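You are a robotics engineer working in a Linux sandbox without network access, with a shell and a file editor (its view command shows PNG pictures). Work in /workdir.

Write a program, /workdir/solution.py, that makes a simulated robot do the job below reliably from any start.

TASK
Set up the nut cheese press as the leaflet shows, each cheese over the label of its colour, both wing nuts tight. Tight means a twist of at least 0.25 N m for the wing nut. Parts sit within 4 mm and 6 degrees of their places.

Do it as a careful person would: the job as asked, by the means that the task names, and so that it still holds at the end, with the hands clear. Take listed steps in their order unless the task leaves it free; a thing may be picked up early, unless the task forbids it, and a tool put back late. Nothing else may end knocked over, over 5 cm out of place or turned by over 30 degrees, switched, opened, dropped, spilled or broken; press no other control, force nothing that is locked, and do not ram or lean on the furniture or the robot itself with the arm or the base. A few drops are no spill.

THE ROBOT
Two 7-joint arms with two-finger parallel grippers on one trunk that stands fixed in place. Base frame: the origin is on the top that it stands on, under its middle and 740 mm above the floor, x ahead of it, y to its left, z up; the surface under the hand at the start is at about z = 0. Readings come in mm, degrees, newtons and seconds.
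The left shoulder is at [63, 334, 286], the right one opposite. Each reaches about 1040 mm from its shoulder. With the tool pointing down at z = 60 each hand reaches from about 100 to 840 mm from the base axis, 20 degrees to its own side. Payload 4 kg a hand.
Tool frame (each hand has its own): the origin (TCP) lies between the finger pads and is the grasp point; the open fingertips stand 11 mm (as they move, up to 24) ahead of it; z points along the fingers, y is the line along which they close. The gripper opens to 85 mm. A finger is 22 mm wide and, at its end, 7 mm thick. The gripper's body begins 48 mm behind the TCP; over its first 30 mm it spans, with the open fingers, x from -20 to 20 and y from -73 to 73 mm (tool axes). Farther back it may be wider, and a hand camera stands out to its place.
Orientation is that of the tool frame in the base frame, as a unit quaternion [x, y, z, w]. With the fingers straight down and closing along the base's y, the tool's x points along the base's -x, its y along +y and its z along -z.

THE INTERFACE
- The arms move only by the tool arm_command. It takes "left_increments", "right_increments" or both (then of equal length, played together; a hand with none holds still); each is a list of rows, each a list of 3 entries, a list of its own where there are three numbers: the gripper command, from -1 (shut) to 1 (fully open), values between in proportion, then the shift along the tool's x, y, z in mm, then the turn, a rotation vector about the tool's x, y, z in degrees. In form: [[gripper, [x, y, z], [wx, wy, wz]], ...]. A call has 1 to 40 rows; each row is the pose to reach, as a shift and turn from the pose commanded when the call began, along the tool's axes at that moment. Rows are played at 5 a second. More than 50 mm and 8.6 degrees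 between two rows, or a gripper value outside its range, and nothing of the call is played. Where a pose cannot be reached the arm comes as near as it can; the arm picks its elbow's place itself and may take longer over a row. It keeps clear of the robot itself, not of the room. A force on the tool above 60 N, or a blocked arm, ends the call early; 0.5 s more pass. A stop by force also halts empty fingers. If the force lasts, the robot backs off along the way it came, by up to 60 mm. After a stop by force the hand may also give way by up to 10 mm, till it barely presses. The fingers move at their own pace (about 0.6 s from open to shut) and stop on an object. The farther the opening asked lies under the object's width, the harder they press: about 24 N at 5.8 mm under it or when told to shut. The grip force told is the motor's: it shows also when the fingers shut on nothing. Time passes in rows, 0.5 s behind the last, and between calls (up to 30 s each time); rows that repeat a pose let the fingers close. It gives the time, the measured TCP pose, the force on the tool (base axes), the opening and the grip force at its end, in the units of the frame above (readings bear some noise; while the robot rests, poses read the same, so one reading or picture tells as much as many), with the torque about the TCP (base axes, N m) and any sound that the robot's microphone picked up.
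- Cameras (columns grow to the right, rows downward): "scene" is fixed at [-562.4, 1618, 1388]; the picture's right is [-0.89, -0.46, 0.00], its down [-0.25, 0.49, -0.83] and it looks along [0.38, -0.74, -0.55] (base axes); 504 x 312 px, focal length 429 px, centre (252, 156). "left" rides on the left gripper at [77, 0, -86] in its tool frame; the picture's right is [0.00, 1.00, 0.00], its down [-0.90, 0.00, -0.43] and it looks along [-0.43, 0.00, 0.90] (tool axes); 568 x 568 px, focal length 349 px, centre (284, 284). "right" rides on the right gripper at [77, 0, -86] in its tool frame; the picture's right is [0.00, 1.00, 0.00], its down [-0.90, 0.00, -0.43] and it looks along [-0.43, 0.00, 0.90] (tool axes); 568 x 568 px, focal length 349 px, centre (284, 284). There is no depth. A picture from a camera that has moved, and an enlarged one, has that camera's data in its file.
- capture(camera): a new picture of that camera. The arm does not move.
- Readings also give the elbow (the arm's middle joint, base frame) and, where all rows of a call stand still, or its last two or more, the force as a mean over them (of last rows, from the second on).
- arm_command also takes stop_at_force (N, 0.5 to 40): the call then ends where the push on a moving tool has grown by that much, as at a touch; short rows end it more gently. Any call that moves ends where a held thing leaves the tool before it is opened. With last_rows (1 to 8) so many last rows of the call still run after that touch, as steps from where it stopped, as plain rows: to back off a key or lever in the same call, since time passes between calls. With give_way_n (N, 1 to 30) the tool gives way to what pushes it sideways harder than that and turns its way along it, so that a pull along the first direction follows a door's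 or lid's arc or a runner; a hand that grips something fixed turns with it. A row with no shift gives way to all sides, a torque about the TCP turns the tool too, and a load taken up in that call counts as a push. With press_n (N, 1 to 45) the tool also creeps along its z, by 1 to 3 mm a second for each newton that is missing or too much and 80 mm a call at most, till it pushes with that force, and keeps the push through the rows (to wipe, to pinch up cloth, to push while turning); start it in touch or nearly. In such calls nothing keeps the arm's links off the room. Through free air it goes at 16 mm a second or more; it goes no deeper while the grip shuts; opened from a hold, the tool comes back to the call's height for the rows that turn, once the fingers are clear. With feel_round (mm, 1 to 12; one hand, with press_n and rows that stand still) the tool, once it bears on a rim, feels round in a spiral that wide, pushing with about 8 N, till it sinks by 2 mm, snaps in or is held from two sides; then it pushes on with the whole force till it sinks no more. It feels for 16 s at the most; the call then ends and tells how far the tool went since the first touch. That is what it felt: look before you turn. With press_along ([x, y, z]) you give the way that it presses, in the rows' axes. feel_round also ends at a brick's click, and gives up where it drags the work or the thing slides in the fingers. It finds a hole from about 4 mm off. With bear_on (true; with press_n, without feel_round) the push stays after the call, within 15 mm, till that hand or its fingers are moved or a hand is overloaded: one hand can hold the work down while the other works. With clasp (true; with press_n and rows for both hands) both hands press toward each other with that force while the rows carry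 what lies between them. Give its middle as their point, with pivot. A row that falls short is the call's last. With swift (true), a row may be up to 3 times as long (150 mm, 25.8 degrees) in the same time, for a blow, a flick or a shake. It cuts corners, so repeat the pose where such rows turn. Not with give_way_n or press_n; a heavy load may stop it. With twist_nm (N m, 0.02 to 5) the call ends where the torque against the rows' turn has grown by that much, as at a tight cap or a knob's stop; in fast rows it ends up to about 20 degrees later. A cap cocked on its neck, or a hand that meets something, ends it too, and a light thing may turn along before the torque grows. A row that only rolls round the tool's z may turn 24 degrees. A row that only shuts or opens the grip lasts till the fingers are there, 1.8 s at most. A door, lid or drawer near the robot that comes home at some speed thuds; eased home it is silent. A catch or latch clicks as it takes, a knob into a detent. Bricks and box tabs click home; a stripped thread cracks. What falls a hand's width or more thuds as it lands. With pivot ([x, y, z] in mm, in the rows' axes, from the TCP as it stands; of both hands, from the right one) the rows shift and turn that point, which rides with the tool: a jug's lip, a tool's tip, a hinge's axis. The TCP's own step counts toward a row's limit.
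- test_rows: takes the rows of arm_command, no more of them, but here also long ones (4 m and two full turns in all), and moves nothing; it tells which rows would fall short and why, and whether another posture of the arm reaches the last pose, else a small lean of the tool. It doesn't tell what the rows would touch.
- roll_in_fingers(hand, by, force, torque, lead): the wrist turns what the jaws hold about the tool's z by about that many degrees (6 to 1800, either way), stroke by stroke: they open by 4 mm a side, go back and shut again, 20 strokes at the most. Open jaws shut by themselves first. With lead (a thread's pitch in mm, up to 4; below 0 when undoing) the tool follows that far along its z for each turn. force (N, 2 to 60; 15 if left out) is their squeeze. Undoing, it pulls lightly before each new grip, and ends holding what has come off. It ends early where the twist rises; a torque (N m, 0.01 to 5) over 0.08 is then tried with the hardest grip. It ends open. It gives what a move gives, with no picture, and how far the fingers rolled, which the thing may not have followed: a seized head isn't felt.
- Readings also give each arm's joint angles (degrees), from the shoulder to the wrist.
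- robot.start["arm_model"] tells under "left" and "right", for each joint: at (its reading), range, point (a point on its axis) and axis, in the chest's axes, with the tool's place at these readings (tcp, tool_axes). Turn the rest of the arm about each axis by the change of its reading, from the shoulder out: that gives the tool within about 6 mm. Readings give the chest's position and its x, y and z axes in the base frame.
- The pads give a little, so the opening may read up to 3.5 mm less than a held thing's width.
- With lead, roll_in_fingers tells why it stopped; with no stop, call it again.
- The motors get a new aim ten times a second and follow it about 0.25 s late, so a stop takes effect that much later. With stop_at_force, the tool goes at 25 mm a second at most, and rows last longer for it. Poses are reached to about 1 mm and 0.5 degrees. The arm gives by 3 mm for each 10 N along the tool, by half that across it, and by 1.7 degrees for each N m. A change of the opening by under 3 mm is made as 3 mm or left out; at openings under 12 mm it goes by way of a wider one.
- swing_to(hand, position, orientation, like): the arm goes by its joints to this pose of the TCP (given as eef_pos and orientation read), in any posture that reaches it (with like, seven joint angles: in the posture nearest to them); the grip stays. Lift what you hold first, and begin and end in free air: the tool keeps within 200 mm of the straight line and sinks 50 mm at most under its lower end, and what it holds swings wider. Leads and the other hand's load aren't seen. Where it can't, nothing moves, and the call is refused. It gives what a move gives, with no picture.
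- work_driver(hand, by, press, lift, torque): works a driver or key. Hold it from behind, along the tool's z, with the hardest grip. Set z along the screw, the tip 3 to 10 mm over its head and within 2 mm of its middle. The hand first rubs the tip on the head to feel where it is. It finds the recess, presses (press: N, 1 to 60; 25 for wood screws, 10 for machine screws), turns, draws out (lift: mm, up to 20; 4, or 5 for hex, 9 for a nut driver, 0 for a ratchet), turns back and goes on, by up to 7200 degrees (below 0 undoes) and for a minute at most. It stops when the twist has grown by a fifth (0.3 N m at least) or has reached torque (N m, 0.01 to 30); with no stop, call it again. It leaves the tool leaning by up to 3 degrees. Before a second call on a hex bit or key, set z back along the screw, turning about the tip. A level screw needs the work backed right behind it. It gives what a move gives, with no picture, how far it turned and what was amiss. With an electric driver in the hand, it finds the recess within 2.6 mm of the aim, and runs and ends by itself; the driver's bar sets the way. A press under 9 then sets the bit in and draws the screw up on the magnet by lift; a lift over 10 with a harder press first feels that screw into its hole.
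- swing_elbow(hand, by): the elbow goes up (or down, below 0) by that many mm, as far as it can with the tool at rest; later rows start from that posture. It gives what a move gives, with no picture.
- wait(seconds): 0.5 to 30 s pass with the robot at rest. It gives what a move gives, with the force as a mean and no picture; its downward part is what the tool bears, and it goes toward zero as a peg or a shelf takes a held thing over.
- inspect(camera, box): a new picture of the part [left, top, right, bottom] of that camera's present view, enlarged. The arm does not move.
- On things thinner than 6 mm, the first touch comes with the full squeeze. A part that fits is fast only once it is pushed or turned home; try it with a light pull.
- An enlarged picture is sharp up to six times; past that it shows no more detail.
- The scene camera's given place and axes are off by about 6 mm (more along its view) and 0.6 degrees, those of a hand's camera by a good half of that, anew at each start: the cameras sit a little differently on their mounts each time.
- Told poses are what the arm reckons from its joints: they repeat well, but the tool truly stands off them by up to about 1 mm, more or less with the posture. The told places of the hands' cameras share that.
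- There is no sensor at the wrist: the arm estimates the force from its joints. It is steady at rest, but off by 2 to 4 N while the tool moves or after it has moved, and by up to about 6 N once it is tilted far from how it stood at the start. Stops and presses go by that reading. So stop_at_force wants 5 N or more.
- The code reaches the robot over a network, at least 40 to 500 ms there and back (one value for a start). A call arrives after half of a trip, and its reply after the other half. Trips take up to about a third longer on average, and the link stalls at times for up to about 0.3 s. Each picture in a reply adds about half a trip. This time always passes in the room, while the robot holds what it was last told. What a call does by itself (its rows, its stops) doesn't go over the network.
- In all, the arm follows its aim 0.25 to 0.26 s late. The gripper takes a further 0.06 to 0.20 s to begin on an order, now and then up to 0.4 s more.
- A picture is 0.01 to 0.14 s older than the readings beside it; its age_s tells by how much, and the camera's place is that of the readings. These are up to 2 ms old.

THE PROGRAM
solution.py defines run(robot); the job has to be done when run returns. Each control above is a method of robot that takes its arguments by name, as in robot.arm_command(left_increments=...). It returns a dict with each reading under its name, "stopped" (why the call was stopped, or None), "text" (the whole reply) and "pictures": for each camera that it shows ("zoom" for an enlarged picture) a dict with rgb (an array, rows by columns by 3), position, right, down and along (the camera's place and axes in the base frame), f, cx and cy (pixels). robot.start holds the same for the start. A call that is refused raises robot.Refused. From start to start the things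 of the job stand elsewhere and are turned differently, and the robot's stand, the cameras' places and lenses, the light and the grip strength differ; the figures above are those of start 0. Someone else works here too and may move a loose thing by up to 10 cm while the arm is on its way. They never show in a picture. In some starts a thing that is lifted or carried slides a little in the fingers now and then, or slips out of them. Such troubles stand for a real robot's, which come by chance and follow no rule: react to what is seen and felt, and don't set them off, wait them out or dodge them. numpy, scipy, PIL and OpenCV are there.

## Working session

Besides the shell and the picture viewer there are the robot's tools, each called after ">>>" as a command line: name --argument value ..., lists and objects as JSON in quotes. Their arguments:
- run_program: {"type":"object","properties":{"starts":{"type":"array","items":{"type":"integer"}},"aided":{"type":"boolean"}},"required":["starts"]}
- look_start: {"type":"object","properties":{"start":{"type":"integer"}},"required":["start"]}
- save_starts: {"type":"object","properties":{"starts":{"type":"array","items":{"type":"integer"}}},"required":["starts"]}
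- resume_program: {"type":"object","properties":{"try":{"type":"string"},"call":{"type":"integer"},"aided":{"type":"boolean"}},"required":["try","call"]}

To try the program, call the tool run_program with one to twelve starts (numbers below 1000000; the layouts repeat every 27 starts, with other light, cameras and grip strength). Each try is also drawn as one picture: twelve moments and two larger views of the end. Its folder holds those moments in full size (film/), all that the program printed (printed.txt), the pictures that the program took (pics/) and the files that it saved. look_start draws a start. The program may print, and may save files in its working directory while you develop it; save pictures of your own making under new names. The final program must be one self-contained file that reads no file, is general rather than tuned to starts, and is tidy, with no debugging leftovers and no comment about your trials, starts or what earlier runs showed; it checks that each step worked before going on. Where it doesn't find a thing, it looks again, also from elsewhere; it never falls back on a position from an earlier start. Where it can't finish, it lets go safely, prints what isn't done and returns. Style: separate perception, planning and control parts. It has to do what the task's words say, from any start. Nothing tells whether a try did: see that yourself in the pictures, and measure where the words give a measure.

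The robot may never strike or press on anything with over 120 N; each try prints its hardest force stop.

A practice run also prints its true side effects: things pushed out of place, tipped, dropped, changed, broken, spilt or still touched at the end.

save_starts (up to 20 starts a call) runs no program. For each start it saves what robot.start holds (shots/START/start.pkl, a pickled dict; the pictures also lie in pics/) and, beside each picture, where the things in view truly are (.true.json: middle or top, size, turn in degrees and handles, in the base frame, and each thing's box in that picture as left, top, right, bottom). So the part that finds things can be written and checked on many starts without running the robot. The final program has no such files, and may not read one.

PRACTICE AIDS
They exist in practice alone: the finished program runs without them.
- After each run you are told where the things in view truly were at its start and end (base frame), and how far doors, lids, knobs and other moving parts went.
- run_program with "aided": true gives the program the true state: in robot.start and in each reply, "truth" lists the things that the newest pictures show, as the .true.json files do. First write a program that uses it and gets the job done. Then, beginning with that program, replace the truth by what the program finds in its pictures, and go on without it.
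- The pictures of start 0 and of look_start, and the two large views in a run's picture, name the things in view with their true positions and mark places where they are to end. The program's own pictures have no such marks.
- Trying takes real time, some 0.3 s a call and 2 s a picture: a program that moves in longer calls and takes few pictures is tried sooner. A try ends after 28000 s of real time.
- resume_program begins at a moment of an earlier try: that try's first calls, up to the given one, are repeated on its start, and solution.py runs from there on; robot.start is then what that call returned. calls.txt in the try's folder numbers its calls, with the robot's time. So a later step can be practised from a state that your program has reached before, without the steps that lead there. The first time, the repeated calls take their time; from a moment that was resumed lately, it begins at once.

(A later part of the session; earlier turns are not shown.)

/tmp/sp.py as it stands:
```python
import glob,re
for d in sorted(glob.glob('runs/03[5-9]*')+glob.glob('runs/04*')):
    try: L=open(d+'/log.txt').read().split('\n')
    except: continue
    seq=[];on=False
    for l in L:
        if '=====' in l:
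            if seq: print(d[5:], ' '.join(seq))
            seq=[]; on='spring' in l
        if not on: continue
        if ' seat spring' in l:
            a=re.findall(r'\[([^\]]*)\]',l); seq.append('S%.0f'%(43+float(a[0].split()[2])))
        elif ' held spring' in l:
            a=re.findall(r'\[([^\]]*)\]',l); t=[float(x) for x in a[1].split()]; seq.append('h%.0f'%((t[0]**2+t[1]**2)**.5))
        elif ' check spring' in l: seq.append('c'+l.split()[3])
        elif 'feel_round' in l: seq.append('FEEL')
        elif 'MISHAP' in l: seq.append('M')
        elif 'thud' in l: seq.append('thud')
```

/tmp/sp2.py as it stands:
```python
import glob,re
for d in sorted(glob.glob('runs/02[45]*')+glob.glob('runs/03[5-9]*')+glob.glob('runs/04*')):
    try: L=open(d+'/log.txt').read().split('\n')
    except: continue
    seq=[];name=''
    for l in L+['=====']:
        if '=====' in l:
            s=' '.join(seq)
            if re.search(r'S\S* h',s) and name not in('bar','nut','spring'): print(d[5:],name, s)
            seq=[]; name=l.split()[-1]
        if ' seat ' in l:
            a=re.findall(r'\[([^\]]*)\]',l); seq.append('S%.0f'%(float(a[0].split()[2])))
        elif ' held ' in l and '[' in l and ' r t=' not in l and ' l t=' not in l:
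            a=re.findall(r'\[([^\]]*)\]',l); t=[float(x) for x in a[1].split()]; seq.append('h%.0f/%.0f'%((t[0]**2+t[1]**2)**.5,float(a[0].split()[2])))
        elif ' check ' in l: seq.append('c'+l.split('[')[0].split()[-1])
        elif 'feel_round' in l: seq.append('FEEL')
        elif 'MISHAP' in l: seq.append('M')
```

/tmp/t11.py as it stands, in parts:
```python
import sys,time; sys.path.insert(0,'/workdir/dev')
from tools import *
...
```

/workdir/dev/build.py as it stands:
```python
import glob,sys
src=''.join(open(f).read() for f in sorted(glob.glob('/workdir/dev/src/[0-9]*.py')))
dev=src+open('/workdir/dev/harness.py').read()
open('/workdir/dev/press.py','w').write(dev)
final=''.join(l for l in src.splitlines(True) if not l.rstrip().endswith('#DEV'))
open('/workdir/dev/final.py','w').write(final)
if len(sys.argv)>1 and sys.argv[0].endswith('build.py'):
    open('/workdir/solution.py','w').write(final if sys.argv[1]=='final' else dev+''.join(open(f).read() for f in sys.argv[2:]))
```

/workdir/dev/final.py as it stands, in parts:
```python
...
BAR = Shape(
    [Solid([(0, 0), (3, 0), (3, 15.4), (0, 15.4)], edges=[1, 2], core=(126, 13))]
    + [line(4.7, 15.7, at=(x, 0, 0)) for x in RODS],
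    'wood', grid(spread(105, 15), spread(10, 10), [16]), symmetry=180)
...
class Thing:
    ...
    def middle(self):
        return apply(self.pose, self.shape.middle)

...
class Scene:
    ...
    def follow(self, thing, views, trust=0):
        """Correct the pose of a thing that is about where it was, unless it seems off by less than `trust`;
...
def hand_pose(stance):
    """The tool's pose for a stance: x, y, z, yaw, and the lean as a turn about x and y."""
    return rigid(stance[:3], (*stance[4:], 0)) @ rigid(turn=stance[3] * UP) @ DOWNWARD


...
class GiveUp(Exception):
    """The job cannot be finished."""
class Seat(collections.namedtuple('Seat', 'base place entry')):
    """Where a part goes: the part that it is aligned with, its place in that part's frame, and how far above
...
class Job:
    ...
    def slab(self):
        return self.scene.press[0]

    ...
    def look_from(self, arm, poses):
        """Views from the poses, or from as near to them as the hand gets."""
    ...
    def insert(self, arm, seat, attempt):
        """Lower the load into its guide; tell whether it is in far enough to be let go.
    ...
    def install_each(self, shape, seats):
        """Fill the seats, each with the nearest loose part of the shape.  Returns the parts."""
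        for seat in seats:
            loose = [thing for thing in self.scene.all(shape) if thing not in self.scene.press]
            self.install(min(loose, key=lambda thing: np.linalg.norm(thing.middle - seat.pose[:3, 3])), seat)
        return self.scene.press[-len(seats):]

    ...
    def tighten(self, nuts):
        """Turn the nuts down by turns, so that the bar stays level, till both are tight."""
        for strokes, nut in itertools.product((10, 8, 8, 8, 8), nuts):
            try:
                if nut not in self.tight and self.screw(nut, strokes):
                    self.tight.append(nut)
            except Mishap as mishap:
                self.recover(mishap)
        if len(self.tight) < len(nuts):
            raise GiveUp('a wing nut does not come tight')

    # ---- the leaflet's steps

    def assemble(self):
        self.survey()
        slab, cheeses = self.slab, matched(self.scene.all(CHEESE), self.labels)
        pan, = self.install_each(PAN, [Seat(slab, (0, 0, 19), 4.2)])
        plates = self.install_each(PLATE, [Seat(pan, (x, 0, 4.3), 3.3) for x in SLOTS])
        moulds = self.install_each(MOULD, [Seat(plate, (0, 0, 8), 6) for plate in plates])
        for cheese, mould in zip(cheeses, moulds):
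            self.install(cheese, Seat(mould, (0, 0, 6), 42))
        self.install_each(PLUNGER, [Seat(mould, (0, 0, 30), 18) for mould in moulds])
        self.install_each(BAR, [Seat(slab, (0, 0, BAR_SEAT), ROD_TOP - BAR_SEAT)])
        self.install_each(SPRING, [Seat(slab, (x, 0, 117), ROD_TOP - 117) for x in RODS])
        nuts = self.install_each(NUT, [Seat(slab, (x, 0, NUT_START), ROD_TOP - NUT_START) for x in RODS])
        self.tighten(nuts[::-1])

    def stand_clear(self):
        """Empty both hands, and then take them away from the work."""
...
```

```bash
cd /workdir; python /tmp/sp.py | grep 043 | cut -c1-150; python /tmp/sp2.py | grep 043; grep -H "MISHAP\|heard\|FEEL\|feel_round" runs/043*/log.txt | sed 's/\[.*sw//' | cut -c1-220; python - <<'E'
import cv2,glob,numpy as np
ims=[]
for d in sorted(glob.glob('/workdir/runs/043*')):
    fs=sorted(glob.glob(d+'/film/*'))
    if not ims: print(fs, cv2.imread(d+'/film.png').shape)
    ims.append(d)
E
```

```text
043_start147 h1 S41 c0.68
043_start147 h1 S41 c0.71
043_start148 h1 S42 c0.67
043_start148 h0 S42 c0.63
043_start149 h0 S42 c0.66
043_start149 h0 S4 h14 h0 S44 c0.54
043_start150 h1 S3 h8 h0 S41 c0.62
043_start150 h0 S40 c0.68
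043_start151 h0 S41 c0.68
043_start151 h2 S43 c0.75
043_start152 h0 S42 c0.54
043_start152 h0 S42 c0.64
043_start153 h0 S41 c0.69
043_start153 h0 S42 c0.72
043_start154 h0 S41 c0.73
043_start154 h1 S42 c0.71
043_start155 h0 S42 c0.67
043_start155 h1 S41 c0.67
043_start156 h0 S42 c0.77
043_start156 h0 S42 c0.73
043_start157 h0 S42 c0.57
043_start157 h0 S43 c0.63
043_start158 h1 S41 c0.67
043_start158 h0 S43 c0.72
043_start158 pan h0/-0 h1/4 S-6 h1/1 h0/-0 S-8 h0/-0 FEEL c0.80
runs/043_start148/log.txt:#119 MISHAP the fingers missed the cheese
runs/043_start149/log.txt:#150 MISHAP the plunger is not where it was
runs/043_start150/log.txt:#59 MISHAP the fingers missed the drain plate
runs/043_start151/log.txt:#123 MISHAP the cheese is not where it was
runs/043_start153/log.txt:#37 MISHAP the fingers missed the drain plate
runs/043_start153/log.txt:#195    r t=383.0 n=2  0 q7 44 press_n press_along feel_round the right tool went since the first touch: [-0.7, 0.1, -17.3] head pan, tilt: [-4.1, 60.7] stopped in row 2 (right hand): it sank an
runs/043_start154/log.txt:#176 MISHAP stopped in row 5 (right hand): the held thing left the tool; the commanded pose is now the measured one
runs/043_start155/log.txt:#32 MISHAP the drain plate is not where it was
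runs/043_start155/log.txt:#209    r t=476.0 n=2  -4 q7 38 press_n press_along feel_round the right tool went since the first touch: [-0.1, 0.0, -0.1]
runs/043_start155/log.txt:#213    r t=495.6 n=2  -6 q7 41 press_n press_along feel_round the right tool went since the first touch: [0.3, -1.6, -17.2] stopped in row 2 (right hand): it sank and bears again, or is held fr
runs/043_start157/log.txt:#186    r t=399.5 n=2  16 q7 53 press_n press_along feel_round the right tool went since the first touch: [0.2, 0.8, -11.3] stopped in row 2 (right hand): it sank and bears again, or is held fro
runs/043_start158/log.txt:#36    l t=89.0 n=2  -4 q7 -136 press_n press_along feel_round the left tool went since the first touch: [-1.1, 0.2, -4.5] stopped in row 2 (left hand): it sank and bears again, or is held from 
runs/043_start158/log.txt:#193    r t=374.6 n=2  15 q7 52 press_n press_along feel_round the right tool went since the first touch: [-1.0, -0.2, -17.0] stopped in row 2 (right hand): it sank and bears again, or is held f
['/workdir/runs/043_start147/film/00_0s.png', '/workdir/runs/043_start147/film/01_34s.png', '/workdir/runs/043_start147/film/02_91s.png', '/workdir/runs/043_start147/film/03_119s.png', '/workdir/runs/043_start147/film/04_153s.png', '/workdir/runs/043_start147/film/05_194s.png', '/workdir/runs/043_start147/film/06_273s.png', '/workdir/runs/043_start147/film/07_342s.png', '/workdir/runs/043_start147/film/08_427s.png', '/workdir/runs/043_start147/film/09_537s.png', '/workdir/runs/043_start147/film/10_744s.png', '/workdir/runs/043_start147/film/11_829s.png'] (1000, 1280, 3)
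```

View /workdir/runs/043_start148/film.png

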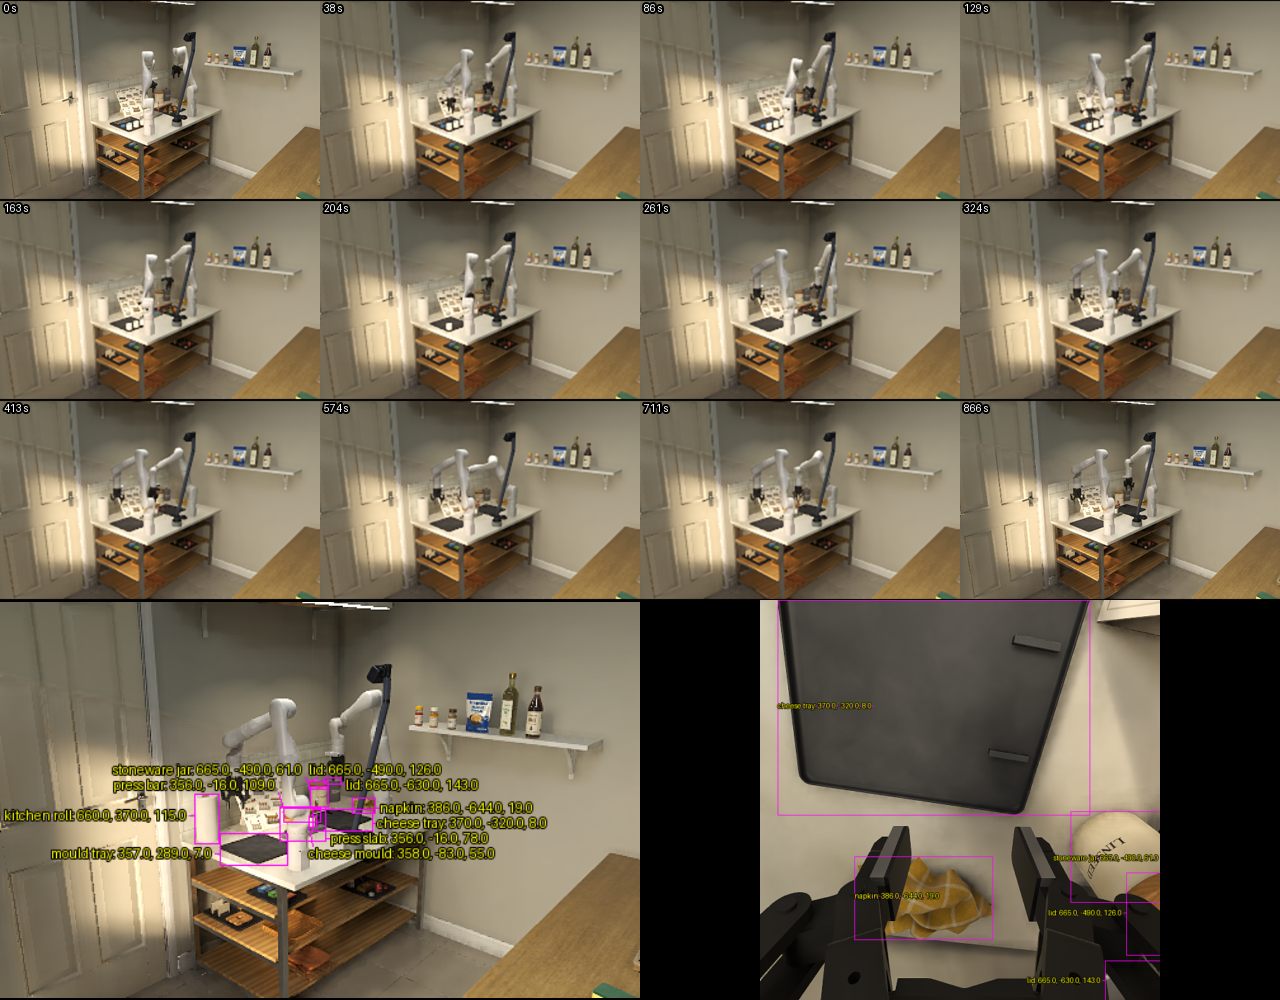

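```bash
cd /workdir; python - <<'E'
import sys; sys.path.insert(0,'/workdir/dev'); from ed import *
sub(7,"""            raise GiveUp('a wing nut does not come tight')
""","""            raise GiveUp('a wing nut does not come tight')

    def look_over(self, parts):
        \"\"\"A last look at the press from above: the parts have to be where they were left.\"\"\"
        views = self.look_from(self.right, [hand_pose((*self.slab.middle[:2], 250, 180, 0, 0))])
        for part in parts:
            if not self.scene.follow(part, views):
                raise GiveUp(f'I cannot see the {part.name} in its place')
""")
sub(7,"""        self.install_each(BAR, [Seat(""","""        bar, = self.install_each(BAR, [Seat(""")
sub(7,"""        self.tighten(nuts[::-1])
""","""        self.tighten(nuts[::-1])
        self.look_over([bar, *nuts])
""")
E
python dev/build.py dev; awk 'length>120' dev/final.py; python -m py_compile dev/final.py && python /tmp/t11.py 3 | tail -4; grep -v "peak\| find \|[0-9] fallen " runs/043_start154/log.txt | sed -n '/^#17[0-9]/,/^#192/p' | cut -c1-200 | head -60; tail -12 runs/043_start148/log.txt | cut -c1-250
```

```text
#0    r t=711.3 n=1 [ 344.8 -137.1  166.3  124.1    0.    -0. ] e [-0. -0.  0.] [-0. -0. -0.] w 17.60 10 F [0 0 0] Tz 0 sw -0 q7 60 
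#0    r t=714.0 n=11 [ 344.8 -137.1  166.3  109.1    0.    -0. ] e [-0. -0.  0.] [-0. -0. -0.] w 17.60 10 F [0 0 0] Tz 0 sw -0 q7 60 twist_nm
#0    r t=715.3 n=4 [ 344.8 -137.1  221.3  109.1    0.    -0. ] e [-0. -0.  0.] [-0. -0. -0.] w 52.00 10 F [0 0 0] Tz 0 sw -0 q7 60 
#0    r t=718.2 n=12 [344.6 -21.1 250.  180.    0.   -0. ] e [-0. -0.  0.] [ 0. -0. -0.] w 85.00 10 F [0 0 0] Tz 0 sw 0 q7 60 
#170 rod 0.72 [1.73 0.18 0.  ] [ 386.33 -129.35    0.  ]
#170 grasp bar 1.24 [ 496.43 -438.63   42.08  253.39    4.96   -1.04]
#171    r t=322.9 n=10 [ 496.7 -439.3  171.1  253.1    5.4   -0.9] e [ 0.27 -0.67 -0.53] [ 0.4  0.2 -0.2] w 50.40 0.00 F [ 0.  -0.4  1.2] Tz 0.04 sw 13 q7 108 
#172 follow bar 0.91 [ 487.4  -467.14   12.49] [ 0.18  1.65 -0.22]  73.45
#173    r t=324.5 n=3 [ 495.8 -436.7   67.5  253.7    4.9   -1. ] e [-0.5  -0.24 -1.05] [-0. -0.  0.] w 50.40 0.20 F [-0.7  1.1  0.9] Tz 0.08 sw 12 q7 114 
#174    r t=326.3 n=6 [ 496.8 -436.6   42.5  253.7    5.    -1.1] e [-0.27  0.28 -0.58] [ 0.  -0.1 -0. ] w 50.40 0.10 F [ 1.1 -0.5  1.5] Tz 0.15 sw 12 q7 117 stop_at_force
#175    r t=327.4 n=1 [ 497.  -436.7   42.8  253.7    5.    -1.1] e [-0.07  0.18 -0.28] [ 0.  -0.1 -0. ] w 32.00 38.10 F [ 0.7 -0.6  1.2] Tz 0.10 sw 12 q7 117 
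#176    r t=331.7 n=18 [ 485.9 -359.1  105.7  257.8    3.8   -1.1] e [  74.41 -382.18  -94.11] [  4.2  -0.4 -15.7] w 0.00 29.90 F [-0.3 -2.1  0.5] Tz 0.36 sw 11 q7 106  stopped in row 5 (right hand): 
#176 MISHAP stopped in row 5 (right hand): the held thing left the tool; the commanded pose is now the measured one
#177    r t=333.2 n=3 [ 485.7 -358.7  136.1  257.8    3.8   -1.1] e [-0.2  0.4  0.4] [ 0. -0.  0.] w 44.50 0.10 F [-0.5  0.5 -0.1] Tz 0.25 sw 11 q7 103 
#178    r t=335.0 n=5 [ 478.7 -366.5  178.3  269.9    0.2   -0.2] e [-0.3  -0.03  0.34] [ 0.2 -0.2 -0.1] w 85.20 0.00 F [0.6 0.4 0.6] Tz 0.32 sw 9 q7 107 
#180    r t=338.9 n=16 [ 500.9 -404.2  178.2  149.7    0.1   -0. ] e [ 0.25 -0.23  0.24] [ 0.1 -0.  -0.3] w 85.20 0.10 F [-0.7 -1.3  2.3] Tz 0.13 sw 30 q7 9 
#181 elbow 15.09
#182 sought bar 0.87 [ 491.76 -450.26   20.89] 1.95 
#183    r t=355.9 n=14 [373.4 102.4 195.8 149.7  -0.1  -0.2] e [0.27 0.12 0.3 ] [-0.1 -0.2 -0.3] w 85.20 0.20 F [-1.1 -0.4  0.7] Tz 0.11 sw 14 q7 -73 
#184 rod 0.78 [ 0.05 -0.37  0.  ] [373.18 101.91   0.  ]
#185    r t=358.2 n=6 [ 386.2 -129.7  195.6  149.7    0.1   -0.1] e [-0.15  0.02  0.1 ] [ 0.1 -0.1 -0.3] w 85.20 0.00 F [ 0.7 -0.5  0.6] Tz 0.17 sw 9 q7 -50 
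#186 rod 0.74 [-0.12 -0.17  0.  ] [ 386.23 -129.88    0.  ]
#186 grasp bar 2.18 [ 480.95 -483.14   38.36   71.87    1.81   -0.72]
#187    r t=362.0 n=13 [ 480.8 -483.1  167.8   71.6    2.    -0.7] e [-0.15  0.04 -0.11] [ 0.2  0.1 -0.3] w 50.10 0.00 F [ 0.9 -2.   1.6] Tz 0.17 sw 25 q7 -60 
#188 elbow 0.73
#189 follow bar 0.91 [ 492.31 -450.21   13.05] [ 0.45 -0.2   0.  ]  71.83
#190    r t=366.0 n=3 [ 481.4 -482.9   63.5   71.8    2.1   -0.7] e [-0.03  0.37 -0.56] [ 0.3 -0.  -0.3] w 50.10 0.00 F [ 0.5 -0.2  1.3] Tz 0.06 sw 0 q7 -82 
#191    r t=367.8 n=6 [ 480.9 -483.8   39.1   71.8    1.9   -0.7] e [-0.5  -0.09  0.18] [ 0.1  0.  -0.3] w 50.10 0.00 F [-0.8 -0.4 -1.1] Tz 0.21 sw -0 q7 -82 stop_at_force
#192    r t=369.4 n=1 [ 480.9 -483.8   39.4   72.2    1.9   -0.7] e [-0.5  -0.09  0.48] [ 0.1 -0.   0.1] w 32.00 37.40 F [ 0.4  0.6 -0.2] Tz 0.18 sw -0 q7 -81 
#381    r t=851.2 n=1 [ 358.5 -131.2  201.4  316.5    0.     0.1] e [-2.01  0.31  0.26] [ 0.   0.1 -0.1] w 34.10 0.00 F [ 0.7  0.  -0.3] Tz -0.07 sw -2 q7 102 
#382    r t=853.0 n=6 [ 359.3 -132.6  175.2  316.4   -0.1    0.1] e [-1.3  -0.32  0.04] [-0.1  0.1 -0.2] w 34.10 0.10 F [0.5 0.1 1.3] Tz 0.30 sw -2 q7 102 stop_at_force
#383    r t=854.1 n=1 [ 359.4 -132.5  175.3  316.4   -0.1    0.1] e [-1.2  -0.22  0.14] [-0.1  0.1 -0.2] w 17.20 26.20 F [1.1 0.2 1.3] Tz 0.23 sw -2 q7 102 
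#383 nut [ 358.59 -131.98  148.3 ] 135.95 [0. 0. 0.]
#384    r t=856.2 n=25 [ 359.1 -132.3  175.2  280.6    0.1    0.2] e [-1.5  -0.02  0.67] [  0.3   0.  144. ] w 17.60 25.80 F [0.5 0.9 0.8] Tz -0.10 sw -0 q7 69 twist_nm stopped in row 8 (right hand): the torque grew by the amount asked; the commanded
#385    r t=857.6 n=2 [ 359.1 -132.3  175.1  281.1    0.1    0.2] e [ 0.   0.  -0.1] [ 0.  -0.   0.6] w 52.80 0.00 F [1.  0.2 0.6] Tz 0.01 sw -0 q7 69 
#386    r t=859.1 n=1 [ 359.1 -132.3  175.1  281.1    0.1    0.2] e [ 0.   0.  -0.1] [ 0.  -0.   0.6] w 17.60 25.90 F [1.1 0.5 0.8] Tz 0.01 sw -0 q7 69 
#387    r t=860.5 n=11 [ 359.1 -132.2  175.1  279.     0.1    0.2] e [ 0.   0.1 -0.1] [ 0.1 -0.  13.5] w 17.60 24.90 F [0.7 0.9 0.5] Tz -0.05 sw -0 q7 67 twist_nm stopped in row 5 (right hand): the torque grew by the amount asked; the commanded pose 
#388    r t=862.4 n=4 [ 358.5 -132.5  230.7  279.     0.2    0.1] e [-0.6 -0.3  0.6] [ 0.2 -0.1 -0. ] w 51.60 0.10 F [ 0.9 -2.2 -1. ] Tz -0.16 sw -0 q7 67 
#389    l t=864.0 n=1 [419.1 380.1 230.2 121.9   0.2   0.3] e [-0.9  0.1  0.2] [0.2 0.3 0.3] w 60.80 0.10 F [ 0.4 -0.5 -1.8] Tz 0.03 sw -4 q7 72 
#390    r t=866.3 n=7 [ 419.5 -380.2  230.   279.1    0.2    0. ] e [-0.5 -0.2 -0.1] [0.2 0.  0.1] w 51.60 0.00 F [ 1.3 -0.2  1.1] Tz -0.11 sw 3 q7 112 
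#390 real 2057 s
```

>>> run_program --starts '[159,160,161,162,163,164,165,166,167,168,169,170]'

```text
start 159: the program ran to its end; ended at 906 s after 395 calls; force stops 0; side effects: none; picture: runs/044_start159/film.png
truly, at the start (base frame, mm): press slab middle [345.0, -20.0, 78.0], turned -90.0 degrees; drip pan middle [446.0, 303.0, 13.0], turned -86.0 degrees; drain plate middle [350.0, 381.0, 11.0], turned -86.0 degrees; cheese mould middle [263.0, 375.0, 28.0], turned -86.0 degrees; paprika nut cheese middle [270.0, -320.0, 16.0], turned -90.0 degrees; press plunger middle [348.0, -235.0, 24.0], turned -90.0 degrees; drain plate middle [356.0, 297.0, 11.0], turned -86.0 degrees; cheese mould middle [269.0, 290.0, 28.0], turned -86.0 degrees; plain nut cheese middle [270.0, -405.0, 16.0], turned -90.0 degrees; press plunger middle [348.0, -320.0, 24.0], turned -90.0 degrees; drain plate middle [362.0, 212.0, 11.0], turned -86.0 degrees; cheese mould middle [275.0, 205.0, 28.0], turned -86.0 degrees; herb nut cheese middle [270.0, -235.0, 16.0], turned -90.0 degrees; press plunger middle [348.0, -405.0, 24.0], turned -90.0 degrees; press bar middle [460.0, -242.0, 23.0], turned 91.0 degrees; press spring middle [510.0, -142.0, 15.0], turned -68.0 degrees
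truly, at the end (base frame, mm): press slab middle [345.0, -20.0, 78.0], turned -90.0 degrees; drip pan middle [345.0, -21.0, 28.0], turned -90.0 degrees; drain plate middle [345.0, 45.0, 30.0], turned -85.0 degrees; cheese mould middle [344.0, 45.0, 55.0], turned -97.0 degrees; press plunger middle [347.0, -85.0, 81.0], turned -88.0 degrees; drain plate middle [345.0, -21.0, 30.0], turned -92.0 degrees; cheese mould middle [345.0, -22.0, 55.0], turned -86.0 degrees; press plunger middle [345.0, -22.0, 81.0], turned -88.0 degrees; cheese mould middle [346.0, -85.0, 55.0], turned -86.0 degrees; herb nut cheese middle [348.0, -86.0, 49.0], turned -79.0 degrees; press plunger middle [344.0, 45.0, 80.0], turned -86.0 degrees; press bar middle [345.0, -20.0, 108.0], turned 91.0 degrees; press spring middle [343.0, 96.0, 131.0], turned -67.0 degrees; wing nut middle [345.0, -136.0, 158.0], turned 102.0 degrees; wing nut middle [344.0, 96.0, 157.0], turned -178.0 degrees; cheese tray middle [370.0, -320.0, 8.0], turned -90.0 degrees
Trying again: stopped in row 7 (left hand): the held thing left the tool; the commanded pose is now the measured one
Trying again: the mould is not where it was
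The press is set up, with both wing nuts tight.

start 160: the program ran to its end; ended at 815 s after 380 calls; force stops 0; side effects: none; picture: runs/044_start160/film.png
truly, at the start (base frame, mm): press slab middle [345.0, -20.0, 78.0], turned -90.0 degrees; drip pan middle [442.0, 304.0, 13.0], turned -95.0 degrees; drain plate middle [359.0, 396.0, 11.0], turned -95.0 degrees; cheese mould middle [272.0, 403.0, 28.0], turned -95.0 degrees; paprika nut cheese middle [270.0, -320.0, 16.0], turned -90.0 degrees; press plunger middle [348.0, -235.0, 24.0], turned -90.0 degrees; drain plate middle [352.0, 311.0, 11.0], turned -95.0 degrees; cheese mould middle [265.0, 318.0, 28.0], turned -95.0 degrees; plain nut cheese middle [270.0, -405.0, 16.0], turned -90.0 degrees; press plunger middle [348.0, -320.0, 24.0], turned -90.0 degrees; drain plate middle [345.0, 227.0, 11.0], turned -95.0 degrees; cheese mould middle [258.0, 234.0, 28.0], turned -95.0 degrees; herb nut cheese middle [270.0, -235.0, 16.0], turned -90.0 degrees; press plunger middle [348.0, -405.0, 24.0], turned -90.0 degrees; press bar middle [472.0, -386.0, 24.0], turned 92.0 degrees; press spring middle [433.0, -70.0, 15.0], turned 43.0 degrees
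truly, at the end (base frame, mm): press slab middle [345.0, -20.0, 78.0], turned -90.0 degrees; drip pan middle [345.0, -20.0, 28.0], turned -90.0 degrees; drain plate middle [346.0, 46.0, 30.0], turned -101.0 degrees; cheese mould middle [347.0, 46.0, 55.0], turned 175.0 degrees; drain plate middle [345.0, -19.0, 30.0], turned -109.0 degrees; cheese mould middle [345.0, -20.0, 55.0], turned -65.0 degrees; press plunger middle [346.0, -20.0, 81.0], turned -92.0 degrees; drain plate middle [346.0, -86.0, 30.0], turned -95.0 degrees; cheese mould middle [346.0, -85.0, 55.0], turned -80.0 degrees; press plunger middle [347.0, 46.0, 81.0], turned -92.0 degrees; press bar middle [345.0, -19.0, 109.0], turned 90.0 degrees; press spring middle [345.0, -135.0, 132.0], turned 53.0 degrees; press spring middle [346.0, 96.0, 131.0], turned -84.0 degrees; wing nut middle [345.0, -136.0, 158.0], turned -58.0 degrees; wing nut middle [345.0, 96.0, 157.0], turned -34.0 degrees; cheese tray middle [370.0, -320.0, 8.0], turned -90.0 degrees
Trying again: the fingers missed the cheese
The press is set up, with both wing nuts tight.

start 161: the program ran to its end; ended at 978 s after 381 calls; force stops 0; side effects: none; picture: runs/044_start161/film.png
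truly, at the start (base frame, mm): press slab middle [371.0, -12.0, 78.0], turned -84.0 degrees; drip pan middle [436.0, 298.0, 13.0], turned -86.0 degrees; drain plate middle [340.0, 377.0, 11.0], turned -86.0 degrees; cheese mould middle [254.0, 371.0, 28.0], turned -86.0 degrees; paprika nut cheese middle [264.0, -323.0, 16.0], turned -90.0 degrees; press plunger middle [342.0, -238.0, 24.0], turned -90.0 degrees; drain plate middle [346.0, 292.0, 11.0], turned -86.0 degrees; cheese mould middle [259.0, 286.0, 28.0], turned -86.0 degrees; plain nut cheese middle [264.0, -408.0, 16.0], turned -90.0 degrees; press plunger middle [342.0, -323.0, 24.0], turned -90.0 degrees; drain plate middle [352.0, 207.0, 11.0], turned -86.0 degrees; cheese mould middle [265.0, 201.0, 28.0], turned -86.0 degrees; herb nut cheese middle [264.0, -238.0, 16.0], turned -90.0 degrees; press plunger middle [342.0, -408.0, 24.0], turned -90.0 degrees; press bar middle [474.0, -323.0, 24.0], turned -90.0 degrees; press spring middle [434.0, -234.0, 19.0], turned 16.0 degrees
truly, at the end (base frame, mm): press slab middle [371.0, -12.0, 78.0], turned -84.0 degrees; drip pan middle [371.0, -12.0, 28.0], turned -84.0 degrees; drain plate middle [365.0, 53.0, 30.0], turned -80.0 degrees; cheese mould middle [365.0, 54.0, 55.0], turned -126.0 degrees; press plunger middle [379.0, -76.0, 81.0], turned -99.0 degrees; drain plate middle [372.0, -12.0, 30.0], turned -95.0 degrees; cheese mould middle [372.0, -13.0, 55.0], turned -95.0 degrees; press plunger middle [373.0, -12.0, 81.0], turned -86.0 degrees; drain plate middle [378.0, -77.0, 30.0], turned -95.0 degrees; cheese mould middle [379.0, -77.0, 55.0], turned -63.0 degrees; press plunger middle [365.0, 54.0, 81.0], turned -86.0 degrees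; press bar middle [371.0, -11.0, 109.0], turned -84.0 degrees; wing nut middle [382.0, -127.0, 158.0], turned -61.0 degrees; wing nut middle [359.0, 104.0, 157.0], turned -35.0 degrees; cheese tray middle [364.0, -323.0, 8.0], turned -90.0 degrees; mould tray middle [351.0, 292.0, 7.0], turned -86.0 degrees
Trying again: stopped in row 9 (right hand): the held thing left the tool; the commanded pose is now the measured one
The press is set up, with both wing nuts tight.

start 162: the program ran to its end; ended at 919 s after 400 calls; force stops 0; side effects: none; picture: runs/044_start162/film.png
truly, at the start (base frame, mm): press slab middle [382.0, -23.0, 78.0], turned -97.0 degrees; drip pan middle [451.0, 273.0, 13.0], turned -89.0 degrees; drain plate middle [359.0, 356.0, 11.0], turned -89.0 degrees; cheese mould middle [272.0, 355.0, 28.0], turned -89.0 degrees; paprika nut cheese middle [270.0, -320.0, 16.0], turned -90.0 degrees; press plunger middle [348.0, -235.0, 24.0], turned -90.0 degrees; drain plate middle [361.0, 271.0, 11.0], turned -89.0 degrees; cheese mould middle [274.0, 270.0, 28.0], turned -89.0 degrees; plain nut cheese middle [270.0, -405.0, 16.0], turned -90.0 degrees; press plunger middle [348.0, -320.0, 24.0], turned -90.0 degrees; drain plate middle [362.0, 186.0, 11.0], turned -89.0 degrees; cheese mould middle [275.0, 185.0, 28.0], turned -89.0 degrees; herb nut cheese middle [270.0, -235.0, 16.0], turned -90.0 degrees; press plunger middle [348.0, -405.0, 24.0], turned -90.0 degrees; press bar middle [536.0, -415.0, 14.0], turned 90.0 degrees; press spring middle [496.0, -100.0, 15.0], turned -166.0 degrees
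truly, at the end (base frame, mm): press slab middle [382.0, -24.0, 78.0], turned -98.0 degrees; drip pan middle [382.0, -24.0, 28.0], turned -98.0 degrees; drain plate middle [391.0, 41.0, 30.0], turned -96.0 degrees; cheese mould middle [391.0, 42.0, 55.0], turned -111.0 degrees; drain plate middle [382.0, -24.0, 30.0], turned -81.0 degrees; cheese mould middle [383.0, -24.0, 55.0], turned -81.0 degrees; drain plate middle [374.0, -89.0, 30.0], turned 174.0 degrees; cheese mould middle [375.0, -89.0, 55.0], turned -96.0 degrees; press plunger middle [391.0, 42.0, 81.0], turned -98.0 degrees; press bar middle [383.0, -23.0, 109.0], turned 82.0 degrees; wing nut middle [397.0, 91.0, 157.0], turned -7.0 degrees; cheese tray middle [370.0, -320.0, 8.0], turned -90.0 degrees; mould tray middle [366.0, 271.0, 7.0], turned -89.0 degrees; kitchen roll middle [660.0, 370.0, 115.0], turned -120.0 degrees; napkin middle [386.0, -644.0, 19.0], its own corners [[339.0, -664.0, 1.0], [288.0, -597.0, 1.0], [383.0, -563.0, 1.0], [473.0, -733.0, 1.0]], 26% lying open; lid middle [665.0, -630.0, 143.0], turned -112.0 degrees
Trying again: the fingers met something at the cheese
The press is set up, with both wing nuts tight.

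start 163: the program ran to its end; ended at 781 s after 368 calls; force stops 0; side effects: none; picture: runs/044_start163/film.png
truly, at the start (base frame, mm): press slab middle [345.0, -20.0, 78.0], turned -90.0 degrees; drip pan middle [444.0, 309.0, 13.0], turned -85.0 degrees; drain plate middle [347.0, 386.0, 11.0], turned -85.0 degrees; cheese mould middle [260.0, 378.0, 28.0], turned -85.0 degrees; paprika nut cheese middle [270.0, -320.0, 16.0], turned -90.0 degrees; press plunger middle [348.0, -235.0, 24.0], turned -90.0 degrees; drain plate middle [354.0, 301.0, 11.0], turned -85.0 degrees; cheese mould middle [267.0, 294.0, 28.0], turned -85.0 degrees; plain nut cheese middle [270.0, -405.0, 16.0], turned -90.0 degrees; press plunger middle [348.0, -320.0, 24.0], turned -90.0 degrees; drain plate middle [361.0, 216.0, 11.0], turned -85.0 degrees; cheese mould middle [274.0, 209.0, 28.0], turned -85.0 degrees; herb nut cheese middle [270.0, -235.0, 16.0], turned -90.0 degrees; press plunger middle [348.0, -405.0, 24.0], turned -90.0 degrees; press bar middle [480.0, -320.0, 24.0], turned -90.0 degrees; press spring middle [449.0, -111.0, 15.0], turned -116.0 degrees
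truly, at the end (base frame, mm): press slab middle [344.0, -20.0, 78.0], turned -90.0 degrees; drip pan middle [344.0, -20.0, 28.0], turned -90.0 degrees; drain plate middle [344.0, 46.0, 30.0], turned -176.0 degrees; cheese mould middle [343.0, 46.0, 55.0], turned -117.0 degrees; press plunger middle [344.0, -86.0, 81.0], turned -88.0 degrees; drain plate middle [344.0, -19.0, 30.0], turned -100.0 degrees; cheese mould middle [344.0, -19.0, 55.0], turned -56.0 degrees; press plunger middle [343.0, -19.0, 81.0], turned -87.0 degrees; drain plate middle [344.0, -86.0, 30.0], turned -100.0 degrees; cheese mould middle [344.0, -85.0, 55.0], turned -10.0 degrees; press plunger middle [343.0, 46.0, 81.0], turned -87.0 degrees; press bar middle [344.0, -20.0, 109.0], turned -90.0 degrees; press spring middle [343.0, 96.0, 131.0], turned -15.0 degrees; wing nut middle [344.0, -136.0, 158.0], turned 122.0 degrees; wing nut middle [343.0, 96.0, 157.0], turned -34.0 degrees; cheese tray middle [370.0, -320.0, 8.0], turned -90.0 degrees
The press is set up, with both wing nuts tight.

start 164: the program ran to its end; ended at 927 s after 411 calls; force stops 0; side effects: none; picture: runs/044_start164/film.png
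truly, at the start (base frame, mm): press slab middle [383.0, -27.0, 78.0], turned -84.0 degrees; drip pan middle [447.0, 284.0, 13.0], turned -90.0 degrees; drain plate middle [357.0, 369.0, 11.0], turned -90.0 degrees; cheese mould middle [270.0, 368.0, 28.0], turned -90.0 degrees; paprika nut cheese middle [270.0, -320.0, 16.0], turned -90.0 degrees; press plunger middle [348.0, -235.0, 24.0], turned -90.0 degrees; cheese mould middle [270.0, 283.0, 28.0], turned -90.0 degrees; plain nut cheese middle [270.0, -405.0, 16.0], turned -90.0 degrees; press plunger middle [348.0, -320.0, 24.0], turned -90.0 degrees; drain plate middle [357.0, 199.0, 11.0], turned -90.0 degrees; cheese mould middle [270.0, 198.0, 28.0], turned -90.0 degrees; herb nut cheese middle [270.0, -235.0, 16.0], turned -90.0 degrees; press plunger middle [348.0, -405.0, 24.0], turned -90.0 degrees; press bar middle [480.0, -320.0, 24.0], turned -90.0 degrees; press spring middle [418.0, -215.0, 19.0], turned -90.0 degrees; press spring middle [418.0, -270.0, 19.0], turned -90.0 degrees
truly, at the end (base frame, mm): press slab middle [383.0, -27.0, 78.0], turned -84.0 degrees; drip pan middle [383.0, -27.0, 28.0], turned -84.0 degrees; drain plate middle [376.0, 38.0, 30.0], turned -173.0 degrees; cheese mould middle [377.0, 38.0, 55.0], turned -99.0 degrees; press plunger middle [391.0, -91.0, 81.0], turned -84.0 degrees; drain plate middle [383.0, -27.0, 30.0], turned -99.0 degrees; cheese mould middle [384.0, -27.0, 55.0], turned -69.0 degrees; press plunger middle [384.0, -27.0, 81.0], turned -84.0 degrees; drain plate middle [390.0, -92.0, 30.0], turned -99.0 degrees; cheese mould middle [391.0, -92.0, 55.0], turned -9.0 degrees; press plunger middle [377.0, 39.0, 81.0], turned -111.0 degrees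; press bar middle [384.0, -27.0, 109.0], turned -84.0 degrees; press spring middle [371.0, 88.0, 131.0], turned -76.0 degrees; wing nut middle [396.0, -142.0, 158.0], turned -62.0 degrees; wing nut middle [371.0, 88.0, 157.0], turned -39.0 degrees; cheese tray middle [370.0, -320.0, 8.0], turned -90.0 degrees
Trying again: the wing nut is not where it was
Not done, as I cannot see the wing nut in its place (parts not in place: none; wing nuts not tight: 0)

start 165: the program ran to its end; ended at 930 s after 413 calls; force stops 0; side effects: none; picture: runs/044_start165/film.png
truly, at the start (base frame, mm): press slab middle [345.0, -20.0, 78.0], turned -90.0 degrees; drip pan middle [455.0, 280.0, 13.0], turned -90.0 degrees; drain plate middle [365.0, 365.0, 11.0], turned -90.0 degrees; cheese mould middle [278.0, 365.0, 28.0], turned -90.0 degrees; paprika nut cheese middle [267.0, -332.0, 16.0], turned -92.0 degrees; press plunger middle [347.0, -249.0, 24.0], turned -92.0 degrees; drain plate middle [365.0, 280.0, 11.0], turned -90.0 degrees; cheese mould middle [278.0, 280.0, 28.0], turned -90.0 degrees; plain nut cheese middle [264.0, -417.0, 16.0], turned -92.0 degrees; press plunger middle [344.0, -334.0, 24.0], turned -92.0 degrees; drain plate middle [365.0, 195.0, 11.0], turned -90.0 degrees; cheese mould middle [278.0, 195.0, 28.0], turned -90.0 degrees; herb nut cheese middle [269.0, -247.0, 16.0], turned -92.0 degrees; press plunger middle [342.0, -419.0, 24.0], turned -92.0 degrees; press bar middle [483.0, -410.0, 24.0], turned 101.0 degrees; press spring middle [474.0, -81.0, 15.0], turned -143.0 degrees
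truly, at the end (base frame, mm): press slab middle [345.0, -20.0, 78.0], turned -90.0 degrees; drip pan middle [345.0, -21.0, 28.0], turned -90.0 degrees; drain plate middle [345.0, 46.0, 30.0], turned -75.0 degrees; cheese mould middle [346.0, 46.0, 55.0], turned -104.0 degrees; press plunger middle [344.0, -86.0, 81.0], turned -93.0 degrees; drain plate middle [345.0, -20.0, 30.0], turned -91.0 degrees; cheese mould middle [345.0, -19.0, 55.0], turned -75.0 degrees; press plunger middle [344.0, -19.0, 81.0], turned -95.0 degrees; drain plate middle [345.0, -87.0, 30.0], turned -104.0 degrees; cheese mould middle [345.0, -86.0, 55.0], turned -90.0 degrees; press plunger middle [345.0, 46.0, 81.0], turned -93.0 degrees; press bar middle [345.0, -20.0, 109.0], turned 90.0 degrees; press spring middle [345.0, -135.0, 132.0], turned -158.0 degrees; press spring middle [345.0, 96.0, 131.0], turned -98.0 degrees; wing nut middle [345.0, -136.0, 158.0], turned 121.0 degrees; wing nut middle [345.0, 96.0, 157.0], turned -36.0 degrees
Trying again: the cheese is not where it was
The press is set up, with both wing nuts tight.

start 166: the program ran to its end; ended at 814 s after 382 calls; force stops 0; side effects: none; picture: runs/044_start166/film.png
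truly, at the start (base frame, mm): press slab middle [345.0, -20.0, 78.0], turned -90.0 degrees; drip pan middle [442.0, 282.0, 13.0], turned -93.0 degrees; drain plate middle [357.0, 371.0, 11.0], turned -93.0 degrees; cheese mould middle [270.0, 376.0, 28.0], turned -93.0 degrees; paprika nut cheese middle [269.0, -321.0, 16.0], turned -91.0 degrees; press plunger middle [348.0, -237.0, 24.0], turned -91.0 degrees; drain plate middle [353.0, 287.0, 11.0], turned -93.0 degrees; cheese mould middle [266.0, 291.0, 28.0], turned -93.0 degrees; plain nut cheese middle [268.0, -406.0, 16.0], turned -91.0 degrees; press plunger middle [347.0, -322.0, 24.0], turned -91.0 degrees; drain plate middle [348.0, 202.0, 11.0], turned -93.0 degrees; cheese mould middle [261.0, 206.0, 28.0], turned -93.0 degrees; herb nut cheese middle [270.0, -236.0, 16.0], turned -91.0 degrees; press plunger middle [346.0, -407.0, 24.0], turned -91.0 degrees; press bar middle [507.0, -454.0, 21.0], turned -110.0 degrees; press spring middle [492.0, -77.0, 15.0], turned 27.0 degrees
truly, at the end (base frame, mm): press slab middle [344.0, -20.0, 78.0], turned -90.0 degrees; drip pan middle [344.0, -20.0, 28.0], turned -90.0 degrees; drain plate middle [345.0, 46.0, 30.0], turned -79.0 degrees; cheese mould middle [345.0, 46.0, 55.0], turned -109.0 degrees; drain plate middle [345.0, -19.0, 30.0], turned -94.0 degrees; cheese mould middle [345.0, -19.0, 55.0], turned -63.0 degrees; press plunger middle [344.0, -19.0, 81.0], turned -93.0 degrees; drain plate middle [344.0, -85.0, 30.0], turned -108.0 degrees; cheese mould middle [344.0, -84.0, 55.0], turned -94.0 degrees; press plunger middle [345.0, 46.0, 81.0], turned -93.0 degrees; press bar middle [344.0, -19.0, 109.0], turned -90.0 degrees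; press spring middle [345.0, 96.0, 131.0], turned 51.0 degrees; wing nut middle [345.0, 96.0, 157.0], turned -52.0 degrees; cheese tray middle [369.0, -323.0, 8.0], turned -91.0 degrees; mould tray middle [358.0, 286.0, 7.0], turned -93.0 degrees; kitchen roll middle [660.0, 370.0, 115.0], turned -120.0 degrees
Trying again: the fingers missed the cheese
The press is set up, with both wing nuts tight.

start 167: the program ran to its end; ended at 866 s after 398 calls; force stops 0; side effects: none; picture: runs/044_start167/film.png
truly, at the start (base frame, mm): press slab middle [352.0, -22.0, 78.0], turned -92.0 degrees; drip pan middle [432.0, 289.0, 13.0], turned -87.0 degrees; drain plate middle [337.0, 369.0, 11.0], turned -87.0 degrees; cheese mould middle [251.0, 364.0, 28.0], turned -87.0 degrees; paprika nut cheese middle [265.0, -328.0, 16.0], turned -92.0 degrees; press plunger middle [346.0, -246.0, 24.0], turned -92.0 degrees; drain plate middle [342.0, 284.0, 11.0], turned -87.0 degrees; cheese mould middle [256.0, 279.0, 28.0], turned -87.0 degrees; plain nut cheese middle [261.0, -413.0, 16.0], turned -92.0 degrees; press plunger middle [343.0, -331.0, 24.0], turned -92.0 degrees; drain plate middle [347.0, 199.0, 11.0], turned -87.0 degrees; cheese mould middle [260.0, 194.0, 28.0], turned -87.0 degrees; herb nut cheese middle [269.0, -243.0, 16.0], turned -92.0 degrees; press plunger middle [339.0, -416.0, 24.0], turned -92.0 degrees; press bar middle [475.0, -337.0, 24.0], turned -92.0 degrees; press spring middle [456.0, -77.0, 15.0], turned -168.0 degrees
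truly, at the end (base frame, mm): press slab middle [351.0, -22.0, 78.0], turned -93.0 degrees; drip pan middle [351.0, -22.0, 28.0], turned -93.0 degrees; drain plate middle [354.0, 43.0, 29.0], turned -89.0 degrees; cheese mould middle [355.0, 44.0, 54.0], turned -149.0 degrees; press plunger middle [349.0, -88.0, 81.0], turned -93.0 degrees; drain plate middle [351.0, -22.0, 29.0], turned -74.0 degrees; cheese mould middle [351.0, -21.0, 54.0], turned -103.0 degrees; press plunger middle [351.0, -20.0, 80.0], turned -93.0 degrees; drain plate middle [349.0, -89.0, 30.0], turned -75.0 degrees; cheese mould middle [349.0, -88.0, 55.0], turned 7.0 degrees; press plunger middle [354.0, 44.0, 80.0], turned -90.0 degrees; press bar middle [351.0, -22.0, 108.0], turned -93.0 degrees; wing nut middle [346.0, -138.0, 158.0], turned 139.0 degrees; wing nut middle [357.0, 94.0, 157.0], turned 171.0 degrees; cheese tray middle [365.0, -332.0, 8.0], turned -92.0 degrees; mould tray middle [347.0, 284.0, 7.0], turned -87.0 degrees
Trying again: stopped in row 4 (left hand): the held thing left the tool; the commanded pose is now the measured one
The press is set up, with both wing nuts tight.

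start 168: the program ran to its end; ended at 767 s after 370 calls; force stops 0; side effects: none; picture: runs/044_start168/film.png
truly, at the start (base frame, mm): press slab middle [361.0, -18.0, 78.0], turned -94.0 degrees; drip pan middle [449.0, 299.0, 13.0], turned -93.0 degrees; drain plate middle [364.0, 389.0, 11.0], turned -93.0 degrees; cheese mould middle [277.0, 393.0, 28.0], turned -93.0 degrees; paprika nut cheese middle [270.0, -320.0, 16.0], turned -90.0 degrees; press plunger middle [348.0, -235.0, 24.0], turned -90.0 degrees; drain plate middle [359.0, 304.0, 11.0], turned -93.0 degrees; cheese mould middle [272.0, 308.0, 28.0], turned -93.0 degrees; plain nut cheese middle [270.0, -405.0, 16.0], turned -90.0 degrees; press plunger middle [348.0, -320.0, 24.0], turned -90.0 degrees; drain plate middle [355.0, 219.0, 11.0], turned -93.0 degrees; cheese mould middle [268.0, 223.0, 28.0], turned -93.0 degrees; herb nut cheese middle [270.0, -235.0, 16.0], turned -90.0 degrees; press plunger middle [348.0, -405.0, 24.0], turned -90.0 degrees; press bar middle [459.0, -353.0, 24.0], turned -90.0 degrees; press spring middle [479.0, 114.0, 15.0], turned 166.0 degrees
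truly, at the end (base frame, mm): press slab middle [360.0, -18.0, 78.0], turned -94.0 degrees; drip pan middle [360.0, -18.0, 28.0], turned -94.0 degrees; drain plate middle [364.0, 47.0, 30.0], turned -82.0 degrees; cheese mould middle [365.0, 48.0, 55.0], turned -157.0 degrees; press plunger middle [356.0, -83.0, 81.0], turned -91.0 degrees; drain plate middle [360.0, -17.0, 30.0], turned -97.0 degrees; cheese mould middle [360.0, -16.0, 55.0], turned -82.0 degrees; drain plate middle [356.0, -84.0, 30.0], turned -97.0 degrees; cheese mould middle [357.0, -83.0, 55.0], turned -98.0 degrees; press bar middle [361.0, -17.0, 109.0], turned -94.0 degrees; press spring middle [368.0, 98.0, 131.0], turned 168.0 degrees; press spring middle [354.0, -133.0, 132.0], turned -101.0 degrees; wing nut middle [353.0, -133.0, 158.0], turned 125.0 degrees; cheese tray middle [370.0, -320.0, 8.0], turned -90.0 degrees; mould tray middle [364.0, 304.0, 7.0], turned -93.0 degrees; kitchen roll middle [660.0, 370.0, 115.0], turned -120.0 degrees
The press is set up, with both wing nuts tight.

start 169: the program ran to its end; ended at 892 s after 372 calls; force stops 0; side effects: none; picture: runs/044_start169/film.png
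truly, at the start (base frame, mm): press slab middle [345.0, -20.0, 78.0], turned -90.0 degrees; drip pan middle [445.0, 294.0, 13.0], turned -87.0 degrees; drain plate middle [351.0, 374.0, 11.0], turned -87.0 degrees; cheese mould middle [264.0, 369.0, 28.0], turned -87.0 degrees; paprika nut cheese middle [270.0, -320.0, 16.0], turned -90.0 degrees; press plunger middle [348.0, -235.0, 24.0], turned -90.0 degrees; drain plate middle [355.0, 289.0, 11.0], turned -87.0 degrees; cheese mould middle [268.0, 284.0, 28.0], turned -87.0 degrees; plain nut cheese middle [270.0, -405.0, 16.0], turned -90.0 degrees; press plunger middle [348.0, -320.0, 24.0], turned -90.0 degrees; drain plate middle [360.0, 204.0, 11.0], turned -87.0 degrees; herb nut cheese middle [270.0, -235.0, 16.0], turned -90.0 degrees; press plunger middle [348.0, -405.0, 24.0], turned -90.0 degrees; press bar middle [480.0, -320.0, 24.0], turned -90.0 degrees; press spring middle [500.0, -109.0, 15.0], turned 31.0 degrees; press spring middle [418.0, -270.0, 19.0], turned -90.0 degrees
truly, at the end (base frame, mm): press slab middle [344.0, -20.0, 78.0], turned -90.0 degrees; drip pan middle [344.0, -21.0, 28.0], turned -90.0 degrees; drain plate middle [345.0, 46.0, 30.0], turned -72.0 degrees; cheese mould middle [345.0, 45.0, 55.0], turned -117.0 degrees; press plunger middle [345.0, -87.0, 81.0], turned -91.0 degrees; drain plate middle [345.0, -20.0, 30.0], turned -87.0 degrees; cheese mould middle [345.0, -20.0, 55.0], turned -56.0 degrees; press plunger middle [346.0, -21.0, 81.0], turned -90.0 degrees; drain plate middle [345.0, -86.0, 30.0], turned -87.0 degrees; cheese mould middle [345.0, -86.0, 55.0], turned -87.0 degrees; press plunger middle [345.0, 45.0, 81.0], turned -90.0 degrees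; press bar middle [344.0, -20.0, 109.0], turned -90.0 degrees; cheese tray middle [370.0, -320.0, 8.0], turned -90.0 degrees; mould tray middle [360.0, 289.0, 7.0], turned -87.0 degrees; kitchen roll middle [660.0, 370.0, 115.0], turned -120.0 degrees; lid middle [665.0, -490.0, 126.0], turned -105.0 degrees
Trying again: the fingers missed the cheese
The press is set up, with both wing nuts tight.

start 170: the program ran to its end; ended at 795 s after 375 calls; force stops 0; side effects: none; picture: runs/044_start170/film.png
truly, at the start (base frame, mm): press slab middle [345.0, -20.0, 78.0], turned -90.0 degrees; drip pan middle [449.0, 289.0, 13.0], turned -87.0 degrees; drain plate middle [355.0, 369.0, 11.0], turned -87.0 degrees; cheese mould middle [268.0, 365.0, 28.0], turned -87.0 degrees; paprika nut cheese middle [265.0, -322.0, 16.0], turned -90.0 degrees; press plunger middle [343.0, -237.0, 24.0], turned -90.0 degrees; drain plate middle [359.0, 284.0, 11.0], turned -87.0 degrees; cheese mould middle [272.0, 280.0, 28.0], turned -87.0 degrees; plain nut cheese middle [266.0, -407.0, 16.0], turned -90.0 degrees; press plunger middle [343.0, -322.0, 24.0], turned -90.0 degrees; drain plate middle [363.0, 199.0, 11.0], turned -87.0 degrees; cheese mould middle [276.0, 195.0, 28.0], turned -87.0 degrees; herb nut cheese middle [265.0, -237.0, 16.0], turned -90.0 degrees; press plunger middle [344.0, -407.0, 24.0], turned -90.0 degrees; press bar middle [475.0, -321.0, 24.0], turned -90.0 degrees; press spring middle [477.0, -56.0, 15.0], turned 39.0 degrees
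truly, at the end (base frame, mm): press slab middle [344.0, -20.0, 78.0], turned -90.0 degrees; drip pan middle [344.0, -20.0, 28.0], turned -90.0 degrees; drain plate middle [345.0, 46.0, 30.0], turned -102.0 degrees; cheese mould middle [345.0, 46.0, 55.0], turned -123.0 degrees; press plunger middle [344.0, -84.0, 81.0], turned -92.0 degrees; drain plate middle [344.0, -20.0, 30.0], turned -87.0 degrees; cheese mould middle [345.0, -20.0, 55.0], turned -73.0 degrees; press plunger middle [345.0, -19.0, 81.0], turned -92.0 degrees; drain plate middle [345.0, -86.0, 30.0], turned -86.0 degrees; cheese mould middle [345.0, -85.0, 55.0], turned -13.0 degrees; press bar middle [345.0, -20.0, 109.0], turned -90.0 degrees; press spring middle [344.0, -135.0, 132.0], turned -90.0 degrees; wing nut middle [344.0, -136.0, 158.0], turned 120.0 degrees; cheese tray middle [365.0, -322.0, 8.0], turned -90.0 degrees; mould tray middle [364.0, 285.0, 7.0], turned -87.0 degrees; kitchen roll middle [660.0, 370.0, 115.0], turned -120.0 degrees
Trying again: the fingers missed the drain plate
The press is set up, with both wing nuts tight.
```

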